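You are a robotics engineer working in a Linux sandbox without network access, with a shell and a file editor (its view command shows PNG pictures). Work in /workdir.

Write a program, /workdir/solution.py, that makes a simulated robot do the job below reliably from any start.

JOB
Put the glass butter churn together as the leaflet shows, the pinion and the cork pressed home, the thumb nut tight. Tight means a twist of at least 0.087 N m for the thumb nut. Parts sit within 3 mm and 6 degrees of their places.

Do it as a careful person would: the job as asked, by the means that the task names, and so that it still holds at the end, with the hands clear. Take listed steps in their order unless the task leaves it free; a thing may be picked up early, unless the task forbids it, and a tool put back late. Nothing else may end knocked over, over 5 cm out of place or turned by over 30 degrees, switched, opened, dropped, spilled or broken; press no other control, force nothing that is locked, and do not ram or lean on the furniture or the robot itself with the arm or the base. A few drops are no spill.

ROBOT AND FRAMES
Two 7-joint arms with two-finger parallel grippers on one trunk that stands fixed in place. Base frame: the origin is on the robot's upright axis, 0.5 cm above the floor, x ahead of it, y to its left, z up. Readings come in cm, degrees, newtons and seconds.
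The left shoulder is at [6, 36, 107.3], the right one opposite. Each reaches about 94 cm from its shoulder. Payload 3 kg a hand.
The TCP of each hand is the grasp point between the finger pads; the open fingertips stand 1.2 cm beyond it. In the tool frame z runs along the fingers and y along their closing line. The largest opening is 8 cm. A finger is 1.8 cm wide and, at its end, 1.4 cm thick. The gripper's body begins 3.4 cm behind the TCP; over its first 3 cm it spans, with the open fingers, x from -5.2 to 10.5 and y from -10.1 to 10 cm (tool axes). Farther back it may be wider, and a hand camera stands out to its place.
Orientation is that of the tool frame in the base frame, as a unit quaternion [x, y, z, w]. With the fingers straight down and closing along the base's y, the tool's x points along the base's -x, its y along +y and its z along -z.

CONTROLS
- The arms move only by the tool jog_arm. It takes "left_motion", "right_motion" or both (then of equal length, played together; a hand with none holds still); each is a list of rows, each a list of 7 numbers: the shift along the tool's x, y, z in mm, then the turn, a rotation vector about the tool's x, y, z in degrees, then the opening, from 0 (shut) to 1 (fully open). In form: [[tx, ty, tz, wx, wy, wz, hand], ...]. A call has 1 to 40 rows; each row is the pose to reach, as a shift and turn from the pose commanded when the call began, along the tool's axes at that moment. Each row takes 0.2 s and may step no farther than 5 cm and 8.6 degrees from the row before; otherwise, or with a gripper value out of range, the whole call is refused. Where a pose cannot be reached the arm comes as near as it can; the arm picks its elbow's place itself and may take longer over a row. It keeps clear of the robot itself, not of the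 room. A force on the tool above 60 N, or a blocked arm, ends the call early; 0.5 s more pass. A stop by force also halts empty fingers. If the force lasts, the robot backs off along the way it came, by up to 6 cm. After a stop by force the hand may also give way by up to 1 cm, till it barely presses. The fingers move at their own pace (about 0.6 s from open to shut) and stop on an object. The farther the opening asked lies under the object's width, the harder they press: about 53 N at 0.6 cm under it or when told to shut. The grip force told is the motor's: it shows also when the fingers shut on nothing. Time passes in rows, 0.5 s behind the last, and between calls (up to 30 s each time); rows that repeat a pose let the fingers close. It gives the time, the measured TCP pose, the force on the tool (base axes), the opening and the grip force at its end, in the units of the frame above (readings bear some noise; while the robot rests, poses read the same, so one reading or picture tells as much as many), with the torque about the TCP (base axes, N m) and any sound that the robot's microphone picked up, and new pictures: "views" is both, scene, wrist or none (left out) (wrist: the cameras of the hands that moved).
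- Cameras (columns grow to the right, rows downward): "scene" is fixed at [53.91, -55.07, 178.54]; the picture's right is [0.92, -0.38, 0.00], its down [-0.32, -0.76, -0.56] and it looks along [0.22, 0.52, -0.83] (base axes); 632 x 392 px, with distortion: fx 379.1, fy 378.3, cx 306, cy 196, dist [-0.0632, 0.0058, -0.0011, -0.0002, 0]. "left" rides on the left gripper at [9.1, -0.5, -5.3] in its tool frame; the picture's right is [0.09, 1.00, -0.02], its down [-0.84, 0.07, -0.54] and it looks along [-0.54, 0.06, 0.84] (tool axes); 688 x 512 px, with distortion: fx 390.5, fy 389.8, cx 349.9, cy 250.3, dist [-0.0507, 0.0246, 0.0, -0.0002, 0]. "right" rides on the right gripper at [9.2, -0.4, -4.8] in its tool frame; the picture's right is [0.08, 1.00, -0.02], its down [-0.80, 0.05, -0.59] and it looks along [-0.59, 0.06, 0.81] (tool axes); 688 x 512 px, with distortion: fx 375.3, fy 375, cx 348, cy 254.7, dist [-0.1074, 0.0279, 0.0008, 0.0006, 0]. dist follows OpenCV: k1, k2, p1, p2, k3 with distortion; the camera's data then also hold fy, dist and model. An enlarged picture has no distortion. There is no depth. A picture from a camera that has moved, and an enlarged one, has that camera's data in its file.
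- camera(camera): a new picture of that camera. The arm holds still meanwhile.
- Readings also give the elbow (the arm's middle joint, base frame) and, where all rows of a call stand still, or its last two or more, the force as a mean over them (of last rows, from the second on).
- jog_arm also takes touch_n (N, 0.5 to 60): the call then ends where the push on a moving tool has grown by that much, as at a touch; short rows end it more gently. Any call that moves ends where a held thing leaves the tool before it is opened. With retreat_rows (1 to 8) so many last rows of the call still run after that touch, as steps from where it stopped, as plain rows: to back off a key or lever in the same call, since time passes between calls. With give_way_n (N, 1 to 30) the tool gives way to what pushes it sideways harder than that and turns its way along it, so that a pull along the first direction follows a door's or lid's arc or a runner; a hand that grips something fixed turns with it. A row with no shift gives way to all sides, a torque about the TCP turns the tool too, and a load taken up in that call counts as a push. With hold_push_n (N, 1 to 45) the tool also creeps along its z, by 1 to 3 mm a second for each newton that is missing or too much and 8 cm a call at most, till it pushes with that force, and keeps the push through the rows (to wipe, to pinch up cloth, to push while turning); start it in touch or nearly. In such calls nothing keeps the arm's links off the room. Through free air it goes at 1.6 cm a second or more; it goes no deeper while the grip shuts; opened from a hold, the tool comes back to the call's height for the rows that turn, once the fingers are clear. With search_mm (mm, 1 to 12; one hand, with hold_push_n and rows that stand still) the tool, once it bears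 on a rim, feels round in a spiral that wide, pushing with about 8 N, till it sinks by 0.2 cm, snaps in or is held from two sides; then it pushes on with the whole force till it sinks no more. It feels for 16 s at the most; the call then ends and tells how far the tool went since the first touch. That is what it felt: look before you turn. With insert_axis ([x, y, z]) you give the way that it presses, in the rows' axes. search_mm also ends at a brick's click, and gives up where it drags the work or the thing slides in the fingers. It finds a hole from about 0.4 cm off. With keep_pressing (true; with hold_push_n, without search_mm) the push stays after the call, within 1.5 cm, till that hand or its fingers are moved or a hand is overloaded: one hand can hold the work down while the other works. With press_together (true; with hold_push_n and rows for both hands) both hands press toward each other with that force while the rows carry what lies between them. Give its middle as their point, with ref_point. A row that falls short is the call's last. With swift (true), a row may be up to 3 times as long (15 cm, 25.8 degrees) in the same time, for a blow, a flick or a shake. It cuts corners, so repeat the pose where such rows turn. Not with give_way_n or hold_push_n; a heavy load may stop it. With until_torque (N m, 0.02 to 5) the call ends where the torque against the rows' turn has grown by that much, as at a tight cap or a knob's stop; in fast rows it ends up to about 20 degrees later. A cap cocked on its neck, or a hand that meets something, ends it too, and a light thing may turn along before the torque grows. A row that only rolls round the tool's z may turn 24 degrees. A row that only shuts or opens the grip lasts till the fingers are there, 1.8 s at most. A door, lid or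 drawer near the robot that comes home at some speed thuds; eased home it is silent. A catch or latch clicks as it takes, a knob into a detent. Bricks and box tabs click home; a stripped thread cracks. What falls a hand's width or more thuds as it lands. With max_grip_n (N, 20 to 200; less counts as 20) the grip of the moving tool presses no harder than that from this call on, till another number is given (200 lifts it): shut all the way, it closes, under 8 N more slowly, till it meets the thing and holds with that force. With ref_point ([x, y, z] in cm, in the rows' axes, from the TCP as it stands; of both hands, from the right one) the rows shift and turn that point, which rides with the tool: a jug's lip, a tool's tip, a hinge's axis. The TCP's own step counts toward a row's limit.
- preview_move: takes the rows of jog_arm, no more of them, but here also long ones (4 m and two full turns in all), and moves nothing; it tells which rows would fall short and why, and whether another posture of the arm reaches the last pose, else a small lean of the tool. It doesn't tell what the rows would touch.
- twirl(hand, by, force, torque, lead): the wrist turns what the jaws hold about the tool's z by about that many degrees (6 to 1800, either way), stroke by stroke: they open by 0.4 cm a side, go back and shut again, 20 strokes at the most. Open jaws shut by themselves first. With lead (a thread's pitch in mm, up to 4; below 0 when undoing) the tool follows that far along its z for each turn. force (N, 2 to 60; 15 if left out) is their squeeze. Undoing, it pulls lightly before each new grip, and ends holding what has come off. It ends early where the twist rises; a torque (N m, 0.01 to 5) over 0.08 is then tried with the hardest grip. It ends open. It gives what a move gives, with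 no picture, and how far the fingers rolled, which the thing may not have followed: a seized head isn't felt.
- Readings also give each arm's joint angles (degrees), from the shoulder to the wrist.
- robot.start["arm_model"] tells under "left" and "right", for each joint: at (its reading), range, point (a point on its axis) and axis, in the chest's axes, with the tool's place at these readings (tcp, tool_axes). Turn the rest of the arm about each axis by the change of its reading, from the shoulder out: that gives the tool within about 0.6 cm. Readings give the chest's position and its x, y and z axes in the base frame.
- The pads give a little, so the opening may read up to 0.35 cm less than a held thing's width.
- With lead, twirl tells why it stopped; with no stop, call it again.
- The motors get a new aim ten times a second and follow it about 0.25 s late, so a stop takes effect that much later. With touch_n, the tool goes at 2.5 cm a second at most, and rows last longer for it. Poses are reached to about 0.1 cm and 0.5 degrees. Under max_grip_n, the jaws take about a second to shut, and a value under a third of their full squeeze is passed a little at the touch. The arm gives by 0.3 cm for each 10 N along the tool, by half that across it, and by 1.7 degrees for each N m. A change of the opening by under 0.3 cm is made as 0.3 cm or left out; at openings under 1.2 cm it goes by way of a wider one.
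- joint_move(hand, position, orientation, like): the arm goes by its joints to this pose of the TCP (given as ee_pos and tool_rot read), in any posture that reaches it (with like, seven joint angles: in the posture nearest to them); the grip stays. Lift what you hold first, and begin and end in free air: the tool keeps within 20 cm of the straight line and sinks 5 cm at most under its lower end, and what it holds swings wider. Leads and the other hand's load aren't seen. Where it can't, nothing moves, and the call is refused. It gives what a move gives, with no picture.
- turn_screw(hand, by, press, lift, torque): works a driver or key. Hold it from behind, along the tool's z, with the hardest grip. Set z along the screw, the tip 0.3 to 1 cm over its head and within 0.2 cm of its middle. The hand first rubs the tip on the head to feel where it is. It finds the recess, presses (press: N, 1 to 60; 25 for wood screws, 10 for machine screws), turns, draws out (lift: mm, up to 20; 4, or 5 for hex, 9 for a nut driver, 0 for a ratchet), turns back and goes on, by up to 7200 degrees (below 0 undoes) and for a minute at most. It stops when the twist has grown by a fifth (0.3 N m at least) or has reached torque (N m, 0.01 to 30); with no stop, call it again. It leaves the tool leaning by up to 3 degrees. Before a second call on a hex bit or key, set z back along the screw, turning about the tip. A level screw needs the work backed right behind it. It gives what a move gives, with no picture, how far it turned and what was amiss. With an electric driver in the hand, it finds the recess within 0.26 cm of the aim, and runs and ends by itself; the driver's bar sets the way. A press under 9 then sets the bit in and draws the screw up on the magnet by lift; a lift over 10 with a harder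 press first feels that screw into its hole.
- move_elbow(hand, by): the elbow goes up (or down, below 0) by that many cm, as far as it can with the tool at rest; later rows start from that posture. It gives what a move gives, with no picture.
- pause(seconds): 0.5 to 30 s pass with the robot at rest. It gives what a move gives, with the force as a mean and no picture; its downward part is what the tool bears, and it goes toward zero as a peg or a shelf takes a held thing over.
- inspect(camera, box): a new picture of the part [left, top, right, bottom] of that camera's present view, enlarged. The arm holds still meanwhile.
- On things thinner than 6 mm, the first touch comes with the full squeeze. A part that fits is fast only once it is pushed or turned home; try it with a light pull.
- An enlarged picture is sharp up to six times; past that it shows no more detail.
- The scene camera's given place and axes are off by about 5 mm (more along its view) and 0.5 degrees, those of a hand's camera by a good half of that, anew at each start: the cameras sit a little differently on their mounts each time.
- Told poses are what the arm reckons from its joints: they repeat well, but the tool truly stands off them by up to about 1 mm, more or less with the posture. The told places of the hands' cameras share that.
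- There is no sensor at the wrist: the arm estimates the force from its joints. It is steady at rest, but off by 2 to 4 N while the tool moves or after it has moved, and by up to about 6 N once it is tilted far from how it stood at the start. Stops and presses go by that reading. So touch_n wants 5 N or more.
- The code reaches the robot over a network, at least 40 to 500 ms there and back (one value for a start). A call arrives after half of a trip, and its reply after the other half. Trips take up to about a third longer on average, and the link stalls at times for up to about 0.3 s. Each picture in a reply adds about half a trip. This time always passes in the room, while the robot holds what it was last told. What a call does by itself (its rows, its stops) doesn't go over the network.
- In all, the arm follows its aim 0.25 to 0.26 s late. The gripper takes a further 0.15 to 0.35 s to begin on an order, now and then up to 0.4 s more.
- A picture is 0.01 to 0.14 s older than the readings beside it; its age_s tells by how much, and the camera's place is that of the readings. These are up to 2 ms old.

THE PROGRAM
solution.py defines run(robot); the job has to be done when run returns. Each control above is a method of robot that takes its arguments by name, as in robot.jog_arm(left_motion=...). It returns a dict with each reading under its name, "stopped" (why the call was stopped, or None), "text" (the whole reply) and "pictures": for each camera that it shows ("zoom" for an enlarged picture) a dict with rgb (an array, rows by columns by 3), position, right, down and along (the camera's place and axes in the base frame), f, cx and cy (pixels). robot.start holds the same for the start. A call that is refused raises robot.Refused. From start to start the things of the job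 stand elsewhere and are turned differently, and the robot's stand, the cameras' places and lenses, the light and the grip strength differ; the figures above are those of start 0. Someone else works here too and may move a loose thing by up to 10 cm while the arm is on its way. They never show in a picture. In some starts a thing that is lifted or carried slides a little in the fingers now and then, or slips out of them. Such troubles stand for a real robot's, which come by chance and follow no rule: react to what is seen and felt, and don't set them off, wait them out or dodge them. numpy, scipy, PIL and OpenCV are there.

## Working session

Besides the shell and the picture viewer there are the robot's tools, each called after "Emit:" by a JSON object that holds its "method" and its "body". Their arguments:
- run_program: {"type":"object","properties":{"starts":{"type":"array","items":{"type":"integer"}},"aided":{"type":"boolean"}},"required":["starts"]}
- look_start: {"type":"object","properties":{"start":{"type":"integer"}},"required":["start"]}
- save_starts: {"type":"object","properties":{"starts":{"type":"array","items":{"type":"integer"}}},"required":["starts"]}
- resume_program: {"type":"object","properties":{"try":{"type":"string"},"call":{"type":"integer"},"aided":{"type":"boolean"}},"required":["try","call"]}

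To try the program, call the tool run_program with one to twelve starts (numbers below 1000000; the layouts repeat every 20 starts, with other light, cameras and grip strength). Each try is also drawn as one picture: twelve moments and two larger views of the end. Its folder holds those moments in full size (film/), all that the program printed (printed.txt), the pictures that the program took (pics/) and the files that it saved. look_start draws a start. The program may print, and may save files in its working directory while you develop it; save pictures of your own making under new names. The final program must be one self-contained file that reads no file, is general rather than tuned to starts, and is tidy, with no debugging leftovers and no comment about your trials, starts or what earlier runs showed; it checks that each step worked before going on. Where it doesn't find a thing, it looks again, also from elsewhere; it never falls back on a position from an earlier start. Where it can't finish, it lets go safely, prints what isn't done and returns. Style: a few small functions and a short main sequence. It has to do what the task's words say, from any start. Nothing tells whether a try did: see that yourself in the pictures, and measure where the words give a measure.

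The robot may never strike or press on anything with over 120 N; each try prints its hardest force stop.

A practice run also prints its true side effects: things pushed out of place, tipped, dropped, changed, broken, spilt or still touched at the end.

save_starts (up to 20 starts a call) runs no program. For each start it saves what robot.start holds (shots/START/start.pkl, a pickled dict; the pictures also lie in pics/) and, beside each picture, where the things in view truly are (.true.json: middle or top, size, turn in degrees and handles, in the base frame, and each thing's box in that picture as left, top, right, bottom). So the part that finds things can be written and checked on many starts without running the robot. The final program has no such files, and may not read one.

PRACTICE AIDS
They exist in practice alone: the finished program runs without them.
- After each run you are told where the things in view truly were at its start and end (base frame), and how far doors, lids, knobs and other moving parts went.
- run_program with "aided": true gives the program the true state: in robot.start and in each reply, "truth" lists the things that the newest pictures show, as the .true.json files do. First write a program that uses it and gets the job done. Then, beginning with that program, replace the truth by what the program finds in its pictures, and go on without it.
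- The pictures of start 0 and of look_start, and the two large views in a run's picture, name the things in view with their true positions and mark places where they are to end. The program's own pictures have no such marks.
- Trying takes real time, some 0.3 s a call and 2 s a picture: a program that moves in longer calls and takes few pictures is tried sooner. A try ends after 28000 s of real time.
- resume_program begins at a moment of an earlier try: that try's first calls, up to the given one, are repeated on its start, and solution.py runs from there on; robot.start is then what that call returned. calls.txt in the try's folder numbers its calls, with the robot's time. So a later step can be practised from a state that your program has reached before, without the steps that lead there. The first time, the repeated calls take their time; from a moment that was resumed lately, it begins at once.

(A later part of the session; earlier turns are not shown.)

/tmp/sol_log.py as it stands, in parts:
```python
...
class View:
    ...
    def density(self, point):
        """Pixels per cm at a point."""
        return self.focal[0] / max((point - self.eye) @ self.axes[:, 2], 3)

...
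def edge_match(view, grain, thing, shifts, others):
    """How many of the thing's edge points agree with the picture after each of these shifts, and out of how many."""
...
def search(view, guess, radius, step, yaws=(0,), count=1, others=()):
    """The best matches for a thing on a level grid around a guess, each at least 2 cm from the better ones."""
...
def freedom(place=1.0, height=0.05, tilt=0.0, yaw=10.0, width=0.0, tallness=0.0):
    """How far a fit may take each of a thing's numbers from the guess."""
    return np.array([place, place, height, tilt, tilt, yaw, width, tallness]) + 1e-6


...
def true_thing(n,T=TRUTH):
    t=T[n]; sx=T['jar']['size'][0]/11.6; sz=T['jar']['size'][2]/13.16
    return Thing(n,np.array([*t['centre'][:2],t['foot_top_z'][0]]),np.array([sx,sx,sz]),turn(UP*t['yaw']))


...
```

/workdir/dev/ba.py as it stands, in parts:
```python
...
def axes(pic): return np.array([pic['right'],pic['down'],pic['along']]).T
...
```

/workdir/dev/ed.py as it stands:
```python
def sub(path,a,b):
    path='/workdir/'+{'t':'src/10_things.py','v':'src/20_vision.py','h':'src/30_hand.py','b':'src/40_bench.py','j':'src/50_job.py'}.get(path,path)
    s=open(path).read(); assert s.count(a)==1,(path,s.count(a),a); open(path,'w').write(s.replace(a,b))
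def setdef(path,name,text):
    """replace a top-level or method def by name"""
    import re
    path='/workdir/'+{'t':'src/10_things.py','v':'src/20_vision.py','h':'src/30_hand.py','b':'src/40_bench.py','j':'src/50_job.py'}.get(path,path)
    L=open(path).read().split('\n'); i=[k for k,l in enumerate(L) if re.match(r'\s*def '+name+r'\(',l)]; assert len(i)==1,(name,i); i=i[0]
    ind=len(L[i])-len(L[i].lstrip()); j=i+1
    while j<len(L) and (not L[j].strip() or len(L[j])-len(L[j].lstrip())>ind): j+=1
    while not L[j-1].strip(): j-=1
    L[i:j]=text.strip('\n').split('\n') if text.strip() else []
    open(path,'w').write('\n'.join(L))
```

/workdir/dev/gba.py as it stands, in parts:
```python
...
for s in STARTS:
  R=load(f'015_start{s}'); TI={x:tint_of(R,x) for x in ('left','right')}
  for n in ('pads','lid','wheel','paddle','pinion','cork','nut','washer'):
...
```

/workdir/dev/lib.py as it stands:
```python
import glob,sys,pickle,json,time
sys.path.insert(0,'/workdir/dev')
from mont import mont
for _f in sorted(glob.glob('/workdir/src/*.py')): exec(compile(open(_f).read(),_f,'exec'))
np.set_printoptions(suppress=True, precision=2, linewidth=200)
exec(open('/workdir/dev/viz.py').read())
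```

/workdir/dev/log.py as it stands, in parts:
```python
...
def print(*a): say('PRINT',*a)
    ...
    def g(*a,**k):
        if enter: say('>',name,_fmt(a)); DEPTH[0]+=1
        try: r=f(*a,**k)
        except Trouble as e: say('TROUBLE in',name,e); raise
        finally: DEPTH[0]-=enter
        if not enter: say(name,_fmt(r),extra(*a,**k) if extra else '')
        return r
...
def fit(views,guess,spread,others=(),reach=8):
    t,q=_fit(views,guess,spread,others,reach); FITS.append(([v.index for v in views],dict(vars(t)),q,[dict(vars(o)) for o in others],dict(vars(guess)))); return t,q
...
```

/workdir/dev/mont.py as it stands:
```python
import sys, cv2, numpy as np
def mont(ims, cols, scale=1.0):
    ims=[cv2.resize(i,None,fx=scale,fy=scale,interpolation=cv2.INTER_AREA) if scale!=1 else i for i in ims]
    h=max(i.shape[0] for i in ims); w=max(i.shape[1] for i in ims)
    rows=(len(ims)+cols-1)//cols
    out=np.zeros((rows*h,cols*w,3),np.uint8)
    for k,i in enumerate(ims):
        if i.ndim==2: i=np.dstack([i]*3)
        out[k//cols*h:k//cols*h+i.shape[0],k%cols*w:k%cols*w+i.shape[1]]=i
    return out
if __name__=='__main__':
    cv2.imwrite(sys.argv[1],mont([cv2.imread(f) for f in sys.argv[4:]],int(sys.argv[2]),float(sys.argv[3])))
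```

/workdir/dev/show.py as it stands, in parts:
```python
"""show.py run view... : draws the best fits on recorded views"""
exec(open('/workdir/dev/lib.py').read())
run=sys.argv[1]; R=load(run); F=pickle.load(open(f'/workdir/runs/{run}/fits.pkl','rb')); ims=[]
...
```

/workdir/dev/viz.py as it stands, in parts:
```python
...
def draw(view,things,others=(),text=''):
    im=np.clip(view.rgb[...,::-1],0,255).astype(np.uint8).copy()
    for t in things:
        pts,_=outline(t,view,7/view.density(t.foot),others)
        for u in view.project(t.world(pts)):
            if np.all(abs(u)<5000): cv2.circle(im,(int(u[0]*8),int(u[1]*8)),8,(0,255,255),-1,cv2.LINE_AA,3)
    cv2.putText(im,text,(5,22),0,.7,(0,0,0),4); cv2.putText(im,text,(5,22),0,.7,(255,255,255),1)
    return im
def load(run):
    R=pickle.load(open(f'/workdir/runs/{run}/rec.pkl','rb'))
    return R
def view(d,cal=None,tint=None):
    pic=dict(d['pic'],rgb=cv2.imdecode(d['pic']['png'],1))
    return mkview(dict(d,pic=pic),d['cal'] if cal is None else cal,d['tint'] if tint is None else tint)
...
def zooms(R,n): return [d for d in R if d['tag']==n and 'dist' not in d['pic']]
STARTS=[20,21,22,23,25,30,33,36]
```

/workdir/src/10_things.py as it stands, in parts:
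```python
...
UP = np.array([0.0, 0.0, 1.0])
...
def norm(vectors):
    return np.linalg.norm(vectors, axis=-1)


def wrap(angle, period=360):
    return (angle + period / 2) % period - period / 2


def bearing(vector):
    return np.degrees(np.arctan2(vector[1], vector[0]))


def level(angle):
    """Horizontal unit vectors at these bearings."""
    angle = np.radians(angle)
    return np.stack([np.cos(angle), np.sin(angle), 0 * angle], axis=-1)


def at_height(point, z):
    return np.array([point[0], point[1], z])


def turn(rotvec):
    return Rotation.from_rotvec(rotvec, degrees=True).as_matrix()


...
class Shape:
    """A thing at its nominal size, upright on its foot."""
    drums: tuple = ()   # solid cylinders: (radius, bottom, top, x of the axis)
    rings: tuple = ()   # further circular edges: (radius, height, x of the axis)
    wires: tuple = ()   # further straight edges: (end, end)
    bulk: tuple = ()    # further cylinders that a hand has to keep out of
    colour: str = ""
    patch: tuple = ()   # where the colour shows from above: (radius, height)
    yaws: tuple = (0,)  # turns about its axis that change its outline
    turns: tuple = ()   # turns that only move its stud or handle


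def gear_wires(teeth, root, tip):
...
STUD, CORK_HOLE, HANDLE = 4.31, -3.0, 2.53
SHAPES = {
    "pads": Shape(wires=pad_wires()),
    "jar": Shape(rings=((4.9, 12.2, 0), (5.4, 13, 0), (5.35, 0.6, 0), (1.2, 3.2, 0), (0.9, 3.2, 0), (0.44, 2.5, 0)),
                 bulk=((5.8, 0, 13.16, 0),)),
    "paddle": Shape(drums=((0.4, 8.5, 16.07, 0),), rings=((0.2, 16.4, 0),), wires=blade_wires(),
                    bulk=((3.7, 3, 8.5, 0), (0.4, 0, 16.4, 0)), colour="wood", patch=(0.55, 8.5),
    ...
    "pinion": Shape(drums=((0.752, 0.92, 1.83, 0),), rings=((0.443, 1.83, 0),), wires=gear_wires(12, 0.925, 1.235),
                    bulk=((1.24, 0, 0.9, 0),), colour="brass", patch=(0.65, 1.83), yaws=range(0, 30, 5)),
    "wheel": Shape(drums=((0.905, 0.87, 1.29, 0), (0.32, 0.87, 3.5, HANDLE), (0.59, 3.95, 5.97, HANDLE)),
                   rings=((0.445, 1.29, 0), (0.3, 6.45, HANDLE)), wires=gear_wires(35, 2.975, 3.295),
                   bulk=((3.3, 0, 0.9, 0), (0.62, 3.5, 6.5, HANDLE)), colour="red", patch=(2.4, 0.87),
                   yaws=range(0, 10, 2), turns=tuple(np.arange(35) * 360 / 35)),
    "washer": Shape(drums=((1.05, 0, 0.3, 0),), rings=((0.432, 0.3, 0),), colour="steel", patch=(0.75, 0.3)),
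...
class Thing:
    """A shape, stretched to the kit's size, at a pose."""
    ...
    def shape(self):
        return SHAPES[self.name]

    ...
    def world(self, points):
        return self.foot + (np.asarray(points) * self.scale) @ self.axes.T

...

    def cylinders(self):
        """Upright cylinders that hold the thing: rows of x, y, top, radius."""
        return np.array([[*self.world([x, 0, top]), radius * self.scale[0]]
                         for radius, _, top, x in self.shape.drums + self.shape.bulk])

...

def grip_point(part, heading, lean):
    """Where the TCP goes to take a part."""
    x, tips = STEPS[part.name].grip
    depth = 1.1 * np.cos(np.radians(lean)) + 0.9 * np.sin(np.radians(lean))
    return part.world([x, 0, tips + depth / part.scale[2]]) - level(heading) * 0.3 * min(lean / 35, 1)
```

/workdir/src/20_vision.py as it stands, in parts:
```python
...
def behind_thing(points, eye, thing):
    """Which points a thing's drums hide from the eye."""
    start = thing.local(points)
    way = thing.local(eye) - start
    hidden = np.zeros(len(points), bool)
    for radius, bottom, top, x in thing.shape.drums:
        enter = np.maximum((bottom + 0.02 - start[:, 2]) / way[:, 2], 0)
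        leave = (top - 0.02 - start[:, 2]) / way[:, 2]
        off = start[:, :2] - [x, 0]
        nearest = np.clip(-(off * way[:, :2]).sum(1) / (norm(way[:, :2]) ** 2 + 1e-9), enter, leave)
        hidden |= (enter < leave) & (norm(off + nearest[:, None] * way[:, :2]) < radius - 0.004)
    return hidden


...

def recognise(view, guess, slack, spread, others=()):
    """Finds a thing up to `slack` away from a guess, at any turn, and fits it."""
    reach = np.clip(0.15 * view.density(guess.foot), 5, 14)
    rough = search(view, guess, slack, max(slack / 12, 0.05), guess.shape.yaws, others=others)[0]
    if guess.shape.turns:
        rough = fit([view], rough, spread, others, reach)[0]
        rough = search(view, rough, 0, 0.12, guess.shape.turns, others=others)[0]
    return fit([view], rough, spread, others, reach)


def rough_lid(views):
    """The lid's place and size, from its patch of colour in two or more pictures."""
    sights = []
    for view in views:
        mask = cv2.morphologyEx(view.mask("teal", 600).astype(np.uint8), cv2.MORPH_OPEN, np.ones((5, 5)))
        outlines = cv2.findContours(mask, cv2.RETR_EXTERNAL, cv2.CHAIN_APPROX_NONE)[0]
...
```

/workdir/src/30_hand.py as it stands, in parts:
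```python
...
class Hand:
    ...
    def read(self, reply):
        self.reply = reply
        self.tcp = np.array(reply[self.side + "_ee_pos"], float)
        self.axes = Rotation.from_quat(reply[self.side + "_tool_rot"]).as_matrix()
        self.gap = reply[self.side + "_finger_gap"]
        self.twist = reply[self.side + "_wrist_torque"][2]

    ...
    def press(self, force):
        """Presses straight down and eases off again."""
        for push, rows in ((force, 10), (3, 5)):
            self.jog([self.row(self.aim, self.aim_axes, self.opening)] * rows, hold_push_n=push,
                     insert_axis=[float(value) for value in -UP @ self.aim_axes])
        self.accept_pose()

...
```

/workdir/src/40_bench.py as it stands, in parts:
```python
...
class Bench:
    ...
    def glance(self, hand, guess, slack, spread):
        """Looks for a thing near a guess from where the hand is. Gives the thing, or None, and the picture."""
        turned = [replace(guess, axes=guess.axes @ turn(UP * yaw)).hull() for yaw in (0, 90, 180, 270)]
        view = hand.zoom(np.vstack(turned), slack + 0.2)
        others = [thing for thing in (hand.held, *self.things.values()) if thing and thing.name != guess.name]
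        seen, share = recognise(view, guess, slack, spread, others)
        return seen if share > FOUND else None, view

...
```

```bash
cd /workdir
f(){ sed -n "/$2/,/$3/p" runs/019_start$1/log.txt | grep -v 'plan\|TROUBLE' | sed 's/ in hand/ ih/; s/(right hand): //; s/(left hand): //; s/  */ /g' | grep -v "$5" | head -$4 | cut -c1-140; echo; }
f 42 'install  cork' 'PRINT' 16 'scan'; f 43 'install  cork' 'could not' 9 'glance v\|scan'; f 43 'thread_on   nut' 'screw' 14 'glance'; grep -h 'check_hold.*cork' runs/019_start4[01]/log.txt | cut -c1-150
```

```text
 934 #621 > install cork
 934 #621 > pick cork 30.22 35
 942 #626 glance cork[ 74.98 -17.19 97.11] y-0 t0.0 ERR[-0.02 0.01 0.01] y167 t0 v190 (cork q0.95)
 945 #629 glance cork[ 74.97 -17.16 97.11] y0 t0.1 ERR[-0.03 0.04 0.01] y167 t0 v191 (cork q0.83)
 945 #629 examine cork[ 74.97 -17.15 97.11] y-0 t0.9 ERR[-0.03 0.05 0.01] y167 t0 
 962 #641 check_hold cork[ 75.02 -17.22 99.69] y-0 t0.1 ERR[ 0.02 -0.02 -0.01] y166 t0 q0.70 v[192] gap 2.34 ih [-1.15 0.05 2.13]
 962 #641 > thread_on cork -14.61
 969 #645 glance lid[ 71.18 -1.19 109.51] y-21 t0.5 ERR[-0.02 0.01 0.01] y-0 t0 v193 (lid q0.63)
 969 #645 find_entry [ 68.03 0.07 111.19] ('q0.63 v[193]', array([ 68.01, 0.02, 111.19]))
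 973 #648 check_hold cork[ 67.95 0.07 114.78] y-45 t0.4 ERR[ 0.05 -0.03 -0.02] y166 t0 q0.74 v[194] gap 2.38 ih [-1.17 -0.01 2.14]
 980 #652 jog {'touch_n'} row 5 touch [ 67.72 0.13 113.51] f [-0.2, 0.6, 2.3] gap 2.38
 982 #653 jog {'touch_n'} row 4 touch [ 67.76 0.13 113.52] f [0.9, -0.4, 1.8] gap 2.38
 982 #653 lower 0.57 
 987 #658 glance lid[ 71.33 -1.32 109.5 ] y-20 t0.5 ERR[ 0.03 -0.02 -0. ] y-0 t0 v195 (lid q0.65)
 987 #658 find_entry [ 68.15 -0.12 111.19] ('q0.65 v[195]', array([ 68.09, -0.13, 111.19]))
 990 #661 check_hold cork[ 68.16 -0.17 114.8 ] y-45 t0.3 ERR[ 0.06 -0.07 -0. ] y166 t0 q0.72 v[196] gap 2.38 ih [-1.2 0.02 2.24]

1215 #1072 > install cork
1219 #1074 > pick cork 23.28 47
1224 #1077 glance cork[79.07 -4.55 84.46] y-0 t0.3 ERR[ 0.07 -0.15 -0.04] y-14 t0 v300 (cork q0.94)
1226 #1079 glance cork[79.07 -4.52 84.48] y-0 t0.4 ERR[ 0.07 -0.12 -0.02] y-14 t0 v301 (cork q0.85)
1226 #1079 examine cork[79.06 -4.54 84.46] y0 t0.4 ERR[ 0.06 -0.14 -0.04] y-14 t0 
1233 #1086 check_hold cork[79.03 -4.53 86.95] y0 t0.4 ERR[ 0.03 -0.13 -0.05] y-14 t0 q0.90 v[302] gap 1.75 ih [-1.57 -0.04 1.79]
1233 #1086 > thread_on cork -6.94
1249 #1101 jog set() row 6 the held thing left the tool heard: thud [ 71.04 -9.04 108.25] f [1.5, 0.2, -1.7] gap 0.0
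1249 #1101 PRINT the right hand was stopped on its way: stopped in row 6 the held thing left the tool; the commanded pose is now the measure

 383 #317 > thread_on nut 15.22
 390 #322 find_entry [ 79.45 15.86 101.14] ('q0.78 v[87]', array([ 79.35, 16. , 101.11]))
 392 #325 check_hold nut[ 79.38 15.85 105.93] y6 t2.5 ERR[ 0.08 -0.05 0.23] y-153 t0 q0.74 v[88] gap 2.15 ih [-0.87 -0.04 1.34]
 401 #332 jog {'touch_n'} row 5 touch [ 78.97 15.71 102.59] f [2.3, 0.2, -1.2] gap 2.11
 403 #333 jog {'touch_n'} row 3 touch [ 79.02 15.69 102.59] f [1.6, 0.0, -1.5] gap 2.11
 403 #333 lower 0.21 
 407 #339 find_entry [ 79.5 15.77 101.12] ('q0.77 v[90]', array([ 79.45, 15.83, 101.11]))
 410 #342 check_hold nut[ 79.4 15.73 105.64] y6 t1.1 ERR[ 0.1 -0.07 0.24] y-161 t1 q0.75 v[91] gap 2.08 ih [-0.84 -0.04 1.3 ]
 419 #350 jog {'touch_n'} row 5 touch [ 79.06 15.66 102.58] f [1.4, 0.7, -1.8] gap 2.05
 421 #351 jog {'touch_n'} row 3 touch [ 79.09 15.63 102.58] f [2.6, 0.1, -1.6] gap 2.05
 421 #351 lower 0.28 
 426 #357 find_entry [ 79.65 15.77 101.14] ('q0.80 v[93]', array([ 79.65, 15.83, 101.11]))
 429 #360 check_hold nut[ 79.8 15.65 105.71] y6 t1.4 ERR[ 0.1 -0.15 0.31] y-165 t2 q0.58 v[94] gap 2.01 ih [-0.75 0.01 1.39]
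 440 #370 jog {'touch_n'} row 5 touch [ 79.12 15.5 102.57] f [1.3, 0.3, -1.1] gap 2.01

1001 #903   check_hold  cork[ 75.5  -18.32  86.79] y-0 t0.4 ERR[ 0.    0.08 -0.01] y125 t0 q0.71 v[277] gap 1.81 in hand [-1.09 -0.03  2.05]
 879 #779   check_hold  cork[ 75.22 -28.68 100.26] y0 t0.1 ERR[ 0.02  0.02 -0.04] y-153 t0 q0.67 v[236] gap 2.09 in hand [-1.09 -0.    2.07]
```

```bash
cd /workdir && python3 - <<'E'
exec(open('dev/lib.py').read())
R=load('019_start42'); ims=[draw(view(R[i]),[],text=str(i)) for i in (190,193,194)]
R=load('019_start43'); F=pickle.load(open('runs/019_start43/fits.pkl','rb'))
for i in (85,88,94):
    b=max([x for x in F if x[0]==[i]],key=lambda x:x[2]); ims.append(draw(view(R[i]),[Thing(**b[1])],text=f'{i} {b[1]["name"]} {b[2]:.2f}'))
cv2.imwrite('/tmp/a.png',mont(ims,3,.6))
for i in range(303,len(R),1):
    t=R[i]['T']['cork']
    if i<316: print(i,t['centre'],t['tilt'],t['foot_top_z'],t['size'])
E
grep -A12 'pick   nut' runs/019_start43/log.txt | head -6 | cut -c1-150; grep -A8 'thread_on   cork' runs/019_start42/log.txt | tail -3 | cut -c1-150;  grep 'lower' runs/019_start42/log.txt | tail -32 | awk '{printf "%s ",$4}'
```

```text
303 [71.0, 18.3, 99.6] 1 [98.4, 100.7] [1.9, 1.9, 2.2]
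304 [69.3, 11.8, 107.1] 7 [105.8, 108.3] [1.9, 1.9, 2.2]
305 [69.3, 11.8, 107.0] 7 [105.8, 108.3] [1.9, 1.9, 2.2]
306 [69.3, 11.8, 107.0] 7 [105.8, 108.3] [1.9, 1.9, 2.2]
307 [69.3, 11.8, 107.0] 7 [105.8, 108.3] [1.9, 1.9, 2.2]
308 [61.9, 3.2, 106.9] 7 [105.7, 108.2] [1.9, 1.9, 2.2]
309 [62.0, 3.2, 106.9] 7 [105.7, 108.2] [1.9, 1.9, 2.2]
310 [62.0, 3.2, 106.9] 7 [105.7, 108.2] [1.9, 1.9, 2.2]
311 [75.3, -8.7, 85.4] 180 [84.3, 86.5] [1.9, 1.9, 2.2]
312 [75.3, -8.7, 85.4] 180 [84.3, 86.5] [1.9, 1.9, 2.2]
313 [75.3, -8.7, 85.4] 180 [84.3, 86.5] [1.9, 1.9, 2.2]
314 [75.3, -8.7, 85.4] 180 [84.3, 86.5] [1.9, 1.9, 2.2]
315 [75.3, -8.7, 85.4] 180 [84.3, 86.5] [1.9, 1.9, 2.2]
 368 #304  > pick   nut 12.17 47
 375 #308   glance nut[ 72.21 -21.8   84.21] y0 t0.4 ERR[ 0.11 -0.1  -0.09] y-152 t0 v83 (nut q0.65)
 376 #310   glance nut[ 72.16 -21.83  84.28] y1 t0.5 ERR[ 0.06 -0.13 -0.02] y-151 t0 v84 (nut q0.80)
 376 #310   examine nut[ 72.17 -21.83  84.37] y2 t0.3 ERR[ 0.07 -0.13  0.07] y-150 t0 
 383 #317   check_hold  nut[ 72.14 -21.72  86.78] y1 t2.4 ERR[ 0.04 -0.12  0.08] y-151 t0 q0.71 v[85] gap 2.15 in hand [-1.06 -0.08  1.42]
 383 #317  > thread_on   nut 15.22
1485 #1033   lower 0.55 
1490 #1038   glance lid[ 70.95  -1.19 109.51] y-20 t0.5 ERR[ 0.05 -0.09  0.01] y-0 t0 v243 (lid q0.71)
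1490 #1038   find_entry [ 67.77   0.01 111.19] ('q0.73 v[243]', array([ 67.69,   0.07, 111.19]))
0.57 0.47 0.57 0.47 0.64 0.56 0.56 0.55 0.54 0.53 0.53 0.56 0.60 0.55 0.57 0.58 0.60 0.60 0.53 0.56 0.58 0.55 0.53 0.60 0.55 0.58 0.52 0.60 0.61 0.53 0.62 0.61 
```

View /tmp/a.png

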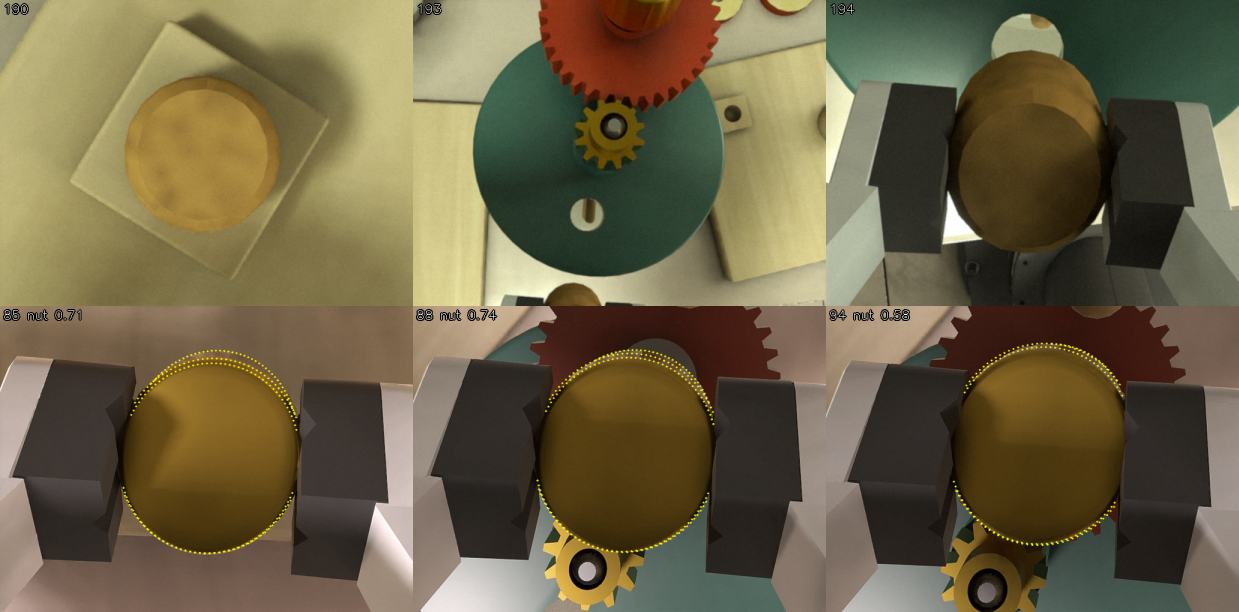

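```bash
cd /workdir && python3 - <<'E'
exec(open('dev/ed.py').read())
sub('t','''    bulk: tuple = ()    # further cylinders''','''    cores: tuple = ()   # cylinders that hide what is behind them, but show no edges
    bulk: tuple = ()    # further cylinders''')
sub('t','''    turns: tuple = ()   # turns that only move its stud or handle
''','''    turns: tuple = ()   # turns that only move its stud or handle
    found: float = 0.5  # the share of its edges that a picture has to show
''')
sub('t','bulk=((5.8, 0, 13.16, 0),)),','bulk=((5.8, 0, 13.16, 0),), found=0.42),')
sub('t','''bulk=((1.24, 0, 0.9, 0),), colour="brass", patch=(0.65, 1.83), yaws=range(0, 30, 5)),''','''cores=((1.08, 0, 0.89, 0),), bulk=((1.24, 0, 0.9, 0),), colour="brass", patch=(0.65, 1.83),
                    yaws=range(0, 30, 5)),''')
sub('t','''bulk=((3.3, 0, 0.9, 0), (0.62, 3.5, 6.5, HANDLE)), colour="red", patch=(2.4, 0.87),
                   yaws''','''cores=((3.15, 0, 0.87, 0),), bulk=((3.3, 0, 0.9, 0), (0.62, 3.5, 6.5, HANDLE)), colour="red",
                   patch=(2.4, 0.87), yaws''')
sub('t',' - level(heading) * 0.3 * min(lean / 35, 1)','')
sub('t','def grip_point(part, heading, lean)','def grip_point(part, lean)')
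sub('v','''    for radius, bottom, top, x in thing.shape.drums:
        enter''','''    for radius, bottom, top, x in thing.shape.drums + thing.shape.cores:
        enter''')
sub('t','''    def cylinders(self):''','''    def swung(self, rotvec, pivot):
        """After a turn about a point."""
        return replace(self, foot=pivot + turn(rotvec) @ (self.foot - pivot), axes=turn(rotvec) @ self.axes)

    def cylinders(self):''')
setdef('v','recognise','''
def recognise(view, guess, slack, spread, others=()):
    """Finds a thing up to `slack` away from a guess, at any turn, and fits it."""
    reach = np.clip(0.15 * view.density(guess.foot), 5, 14)
    rough = search(view, guess, slack, max(slack / 12, 0.05), guess.shape.yaws, others=others)[0]
    if guess.shape.turns:
        rough = fit([view], rough, spread, others, reach)[0]
        rough = search(view, rough, 0, 0.12, guess.shape.turns, others=others)[0]
    if guess.name == "paddle":   # it can lean in its socket, which the blades hardly show
        blades, grain = rough.world([0, 0, 8.4]), view.grain(0.04 * view.density(rough.world([0, 0, 16])))
        rough = rough.swung(np.degrees(np.cross(rough.axes[:, 2], UP)), blades)
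        leaning = [rough.swung([x, y, 0], blades) for x in range(-5, 6) for y in range(-5, 6) if x * x + y * y < 27]
        rough = max(leaning, key=lambda thing: np.divide(*edge_match(view, grain, thing, np.zeros((1, 3)), others)))
    return fit([view], rough, spread, others, reach)
''')
import re
for f in ('src/40_bench.py','src/50_job.py'):
    s=open(f).read(); s=re.sub(r'grip_point\((self.things\[name\]|part), (hand.)?heading, ',r'grip_point(\1, ',s); open(f,'w').write(s)
E
python3 - <<'E'
exec(open('/workdir/dev/lib.py').read())
R=load('019_start41'); F=pickle.load(open('/workdir/runs/019_start41/fits.pkl','rb'))
for i in (45,57,59,61):
    f=[x for x in F if x[0]==[i]][-1]; g=Thing(**f[1]); g.foot=at_height(g.foot,97.55); T=R[i]['T']; t0=time.time()
    t,q=recognise(view(R[i]),g,1,freedom(height=.05,tilt=2),[Thing(**o) for o in f[3]])
    print(i,round(q,2),'tilt',round(t.tilt,1),T['paddle']['tilt'],'foot',t.foot,T['jar']['centre'],'mid',t.world([0,0,8.2]),T['paddle']['centre'],round(time.time()-t0,2))
for run in (40,41,42,43):
    R=load(f'019_start{run}'); F=pickle.load(open(f'/workdir/runs/019_start{run}/fits.pkl','rb'))
    idx=[i for i,d in enumerate(R) if 'nut' in d['T'] and norm(np.array(d['T']['nut']['centre'])-d['p'])<1.5 and norm((np.array(d['T']['nut']['centre'])-d['T']['wheel']['centre'])[:2])<.5][2:92]
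    out=[];t0=time.time()
    for i in idx:
        T=R[i]['T']; w=true_thing('wheel',T); n=true_thing('nut',T); g=replace(w,foot=at_height(R[i]['p'],w.foot[2]),axes=turn(UP*(w.yaw+17)))
        t,q=recognise(view(R[i]),g,0.2,freedom(0.2,0.05),[n]); out.append((wrap(t.yaw-w.yaw),q))
    out=np.array(out); print(run,len(out),np.percentile(out[:,0],[0,5,50,95,100]),np.percentile(out[:,1],[0,5,50]),(abs(out[:,0])>4).sum(),round((time.time()-t0)/len(out),2))
E
```

```text
45 0.79 tilt 4.2 4 foot [ 72.38 -10.82  97.58] [72.4, -10.7, 103.5] mid [ 71.94 -10.37 106.19] [72.0, -10.4, 106.3] 0.23
57 0.92 tilt 3.8 4 foot [ 72.35 -10.8   97.58] [72.4, -10.7, 103.5] mid [ 71.95 -10.39 106.19] [72.0, -10.4, 106.3] 0.21
59 0.89 tilt 1.6 2 foot [ 72.23 -10.7   97.55] [72.3, -10.6, 103.5] mid [ 72.06 -10.53 106.18] [72.1, -10.5, 106.3] 0.2
61 0.8 tilt 0.5 0 foot [ 72.12 -10.67  97.55] [72.2, -10.6, 103.5] mid [ 72.19 -10.65 106.18] [72.2, -10.6, 106.3] 0.2
40 90 [-13.2   -9.7    0.2   10.5   10.93] [0.25 0.61 0.68] 17 0.11
41 90 [-23.52  -0.41   0.04   0.57  22.38] [0.26 0.6  0.69] 3 0.11
42 90 [-10.41  -0.42   0.15   0.51   0.54] [0.63 0.67 0.74] 3 0.12
43 90 [-178.31   -0.37    0.09   27.86  176.94] [0.1  0.18 0.64] 8 0.12
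```

```bash
cd /workdir && cat > /tmp/t.py <<'E'
exec(open('/workdir/dev/lib.py').read())
ims=[]
for run in (40,42):
    R=load(f'019_start{run}')
    idx=[i for i,d in enumerate(R) if 'nut' in d['T'] and norm(np.array(d['T']['nut']['centre'])-d['p'])<1.5 and norm((np.array(d['T']['nut']['centre'])-d['T']['wheel']['centre'])[:2])<.5][2:80]
    k=0
    for i in idx:
        T=R[i]['T']; w=true_thing('wheel',T); n=true_thing('nut',T); g=replace(w,foot=at_height(R[i]['p'],w.foot[2]),axes=turn(UP*(w.yaw+17)))
        t,q=recognise(view(R[i]),g,0.2,freedom(0.2,0.05),[n])
        if abs(wrap(t.yaw-w.yaw))>4:
            k+=1
            if k in (1,6,9): ims.append(draw(view(R[i]),[t.swung(UP*360/35*round(wrap(w.yaw-t.yaw)/10.3),t.foot)],[n],f'{run} {i} {wrap(t.yaw-w.yaw):.0f}'))
    print(run,k)
if ims: cv2.imwrite('/tmp/a.png',mont(ims[:4],2,.75))
E
python3 /tmp/t.py
```

```text
40 15
42 3
```

View /tmp/a.png

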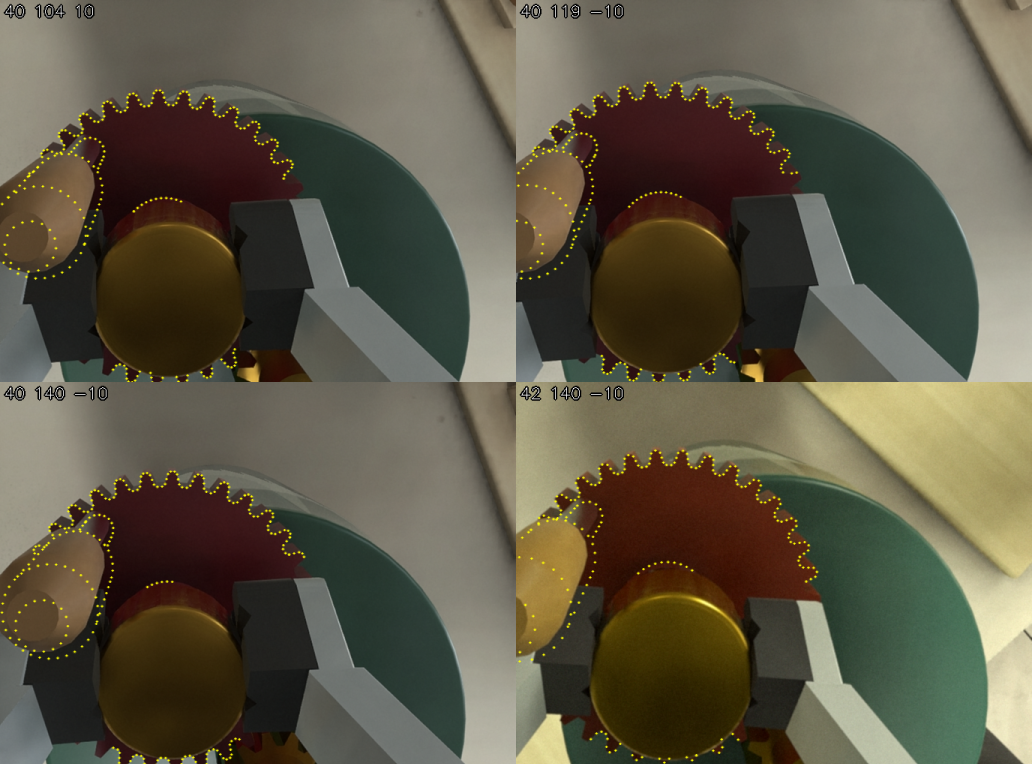

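```bash
cd /workdir && nproc && cat > /tmp/t.py <<'E'
exec(open('/workdir/dev/lib.py').read())
from multiprocessing import Pool
cases=[]
for run in (40,41,42,43):
    R=load(f'019_start{run}')
    idx=[i for i,d in enumerate(R) if 'nut' in d['T'] and norm(np.array(d['T']['nut']['centre'])-d['p'])<1.5 and norm((np.array(d['T']['nut']['centre'])-d['T']['wheel']['centre'])[:2])<.5][2:74:2]
    for i in idx: cases.append((R[i],[true_thing('nut',R[i]['T'])],'s'))
for s in STARTS:
    for d in zooms(load(f'015_start{s}'),'wheel'): cases.append((d,[],'f'))
W=SHAPES['wheel']
def go(a):
    drums,step=a; W.drums=drums; bad={'s':0,'f':0}; qs=[]
    for d,o,k in cases:
        w=true_thing('wheel',d['T']); v=view(d); g=replace(w,axes=turn(UP*(w.yaw+17))); sp=freedom(.3,.05,.5); reach=np.clip(0.15*v.density(g.foot),5,14)
        r=search(v,g,.2,.05,g.shape.yaws,others=o)[0]; r=fit([v],r,freedom(.3,.05),o,reach)[0]; r=search(v,r,0,step,g.shape.turns,others=o)[0]; t,q=fit([v],r,sp,o,reach)
        bad[k]+=abs(wrap(t.yaw-w.yaw))>4; qs.append(q)
    return a,bad,np.percentile(qs,[0,10,50])
hub=(0.905,0.87,1.29,0)
opts=[(dr,st) for dr in (W.drums,(hub,(0.27,0.87,3.4,HANDLE),(0.56,5.0,5.97,HANDLE)),(hub,(0.27,0.87,3.4,HANDLE),(0.46,3.7,4.6,HANDLE),(0.56,5.2,5.97,HANDLE))) for st in (.12,.3)]
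cv2.setNumThreads(1); print(len(cases))
for r in Pool(6).map(go,opts): print(r[0][0][1:],r[0][1],r[1:])
E
OMP_NUM_THREADS=1 timeout 550 python3 /tmp/t.py | sed 's/np.int64//g; s/, 2.53//g'
```

```text
2
184
((0.32, 0.87, 3.5), (0.59, 3.95, 5.97)) 0.12 ({'s': (10), 'f': (0)}, array([0.59, 0.67, 0.77]))
((0.32, 0.87, 3.5), (0.59, 3.95, 5.97)) 0.3 ({'s': (2), 'f': (0)}, array([0.61, 0.67, 0.77]))
((0.27, 0.87, 3.4), (0.56, 5.0, 5.97)) 0.12 ({'s': (8), 'f': (0)}, array([0.55, 0.64, 0.72]))
((0.27, 0.87, 3.4), (0.56, 5.0, 5.97)) 0.3 ({'s': (3), 'f': (0)}, array([0.55, 0.64, 0.72]))
((0.27, 0.87, 3.4), (0.46, 3.7, 4.6), (0.56, 5.2, 5.97)) 0.12 ({'s': (3), 'f': (0)}, array([0.53, 0.62, 0.71]))
((0.27, 0.87, 3.4), (0.46, 3.7, 4.6), (0.56, 5.2, 5.97)) 0.3 ({'s': (3), 'f': (0)}, array([0.53, 0.62, 0.71]))
```

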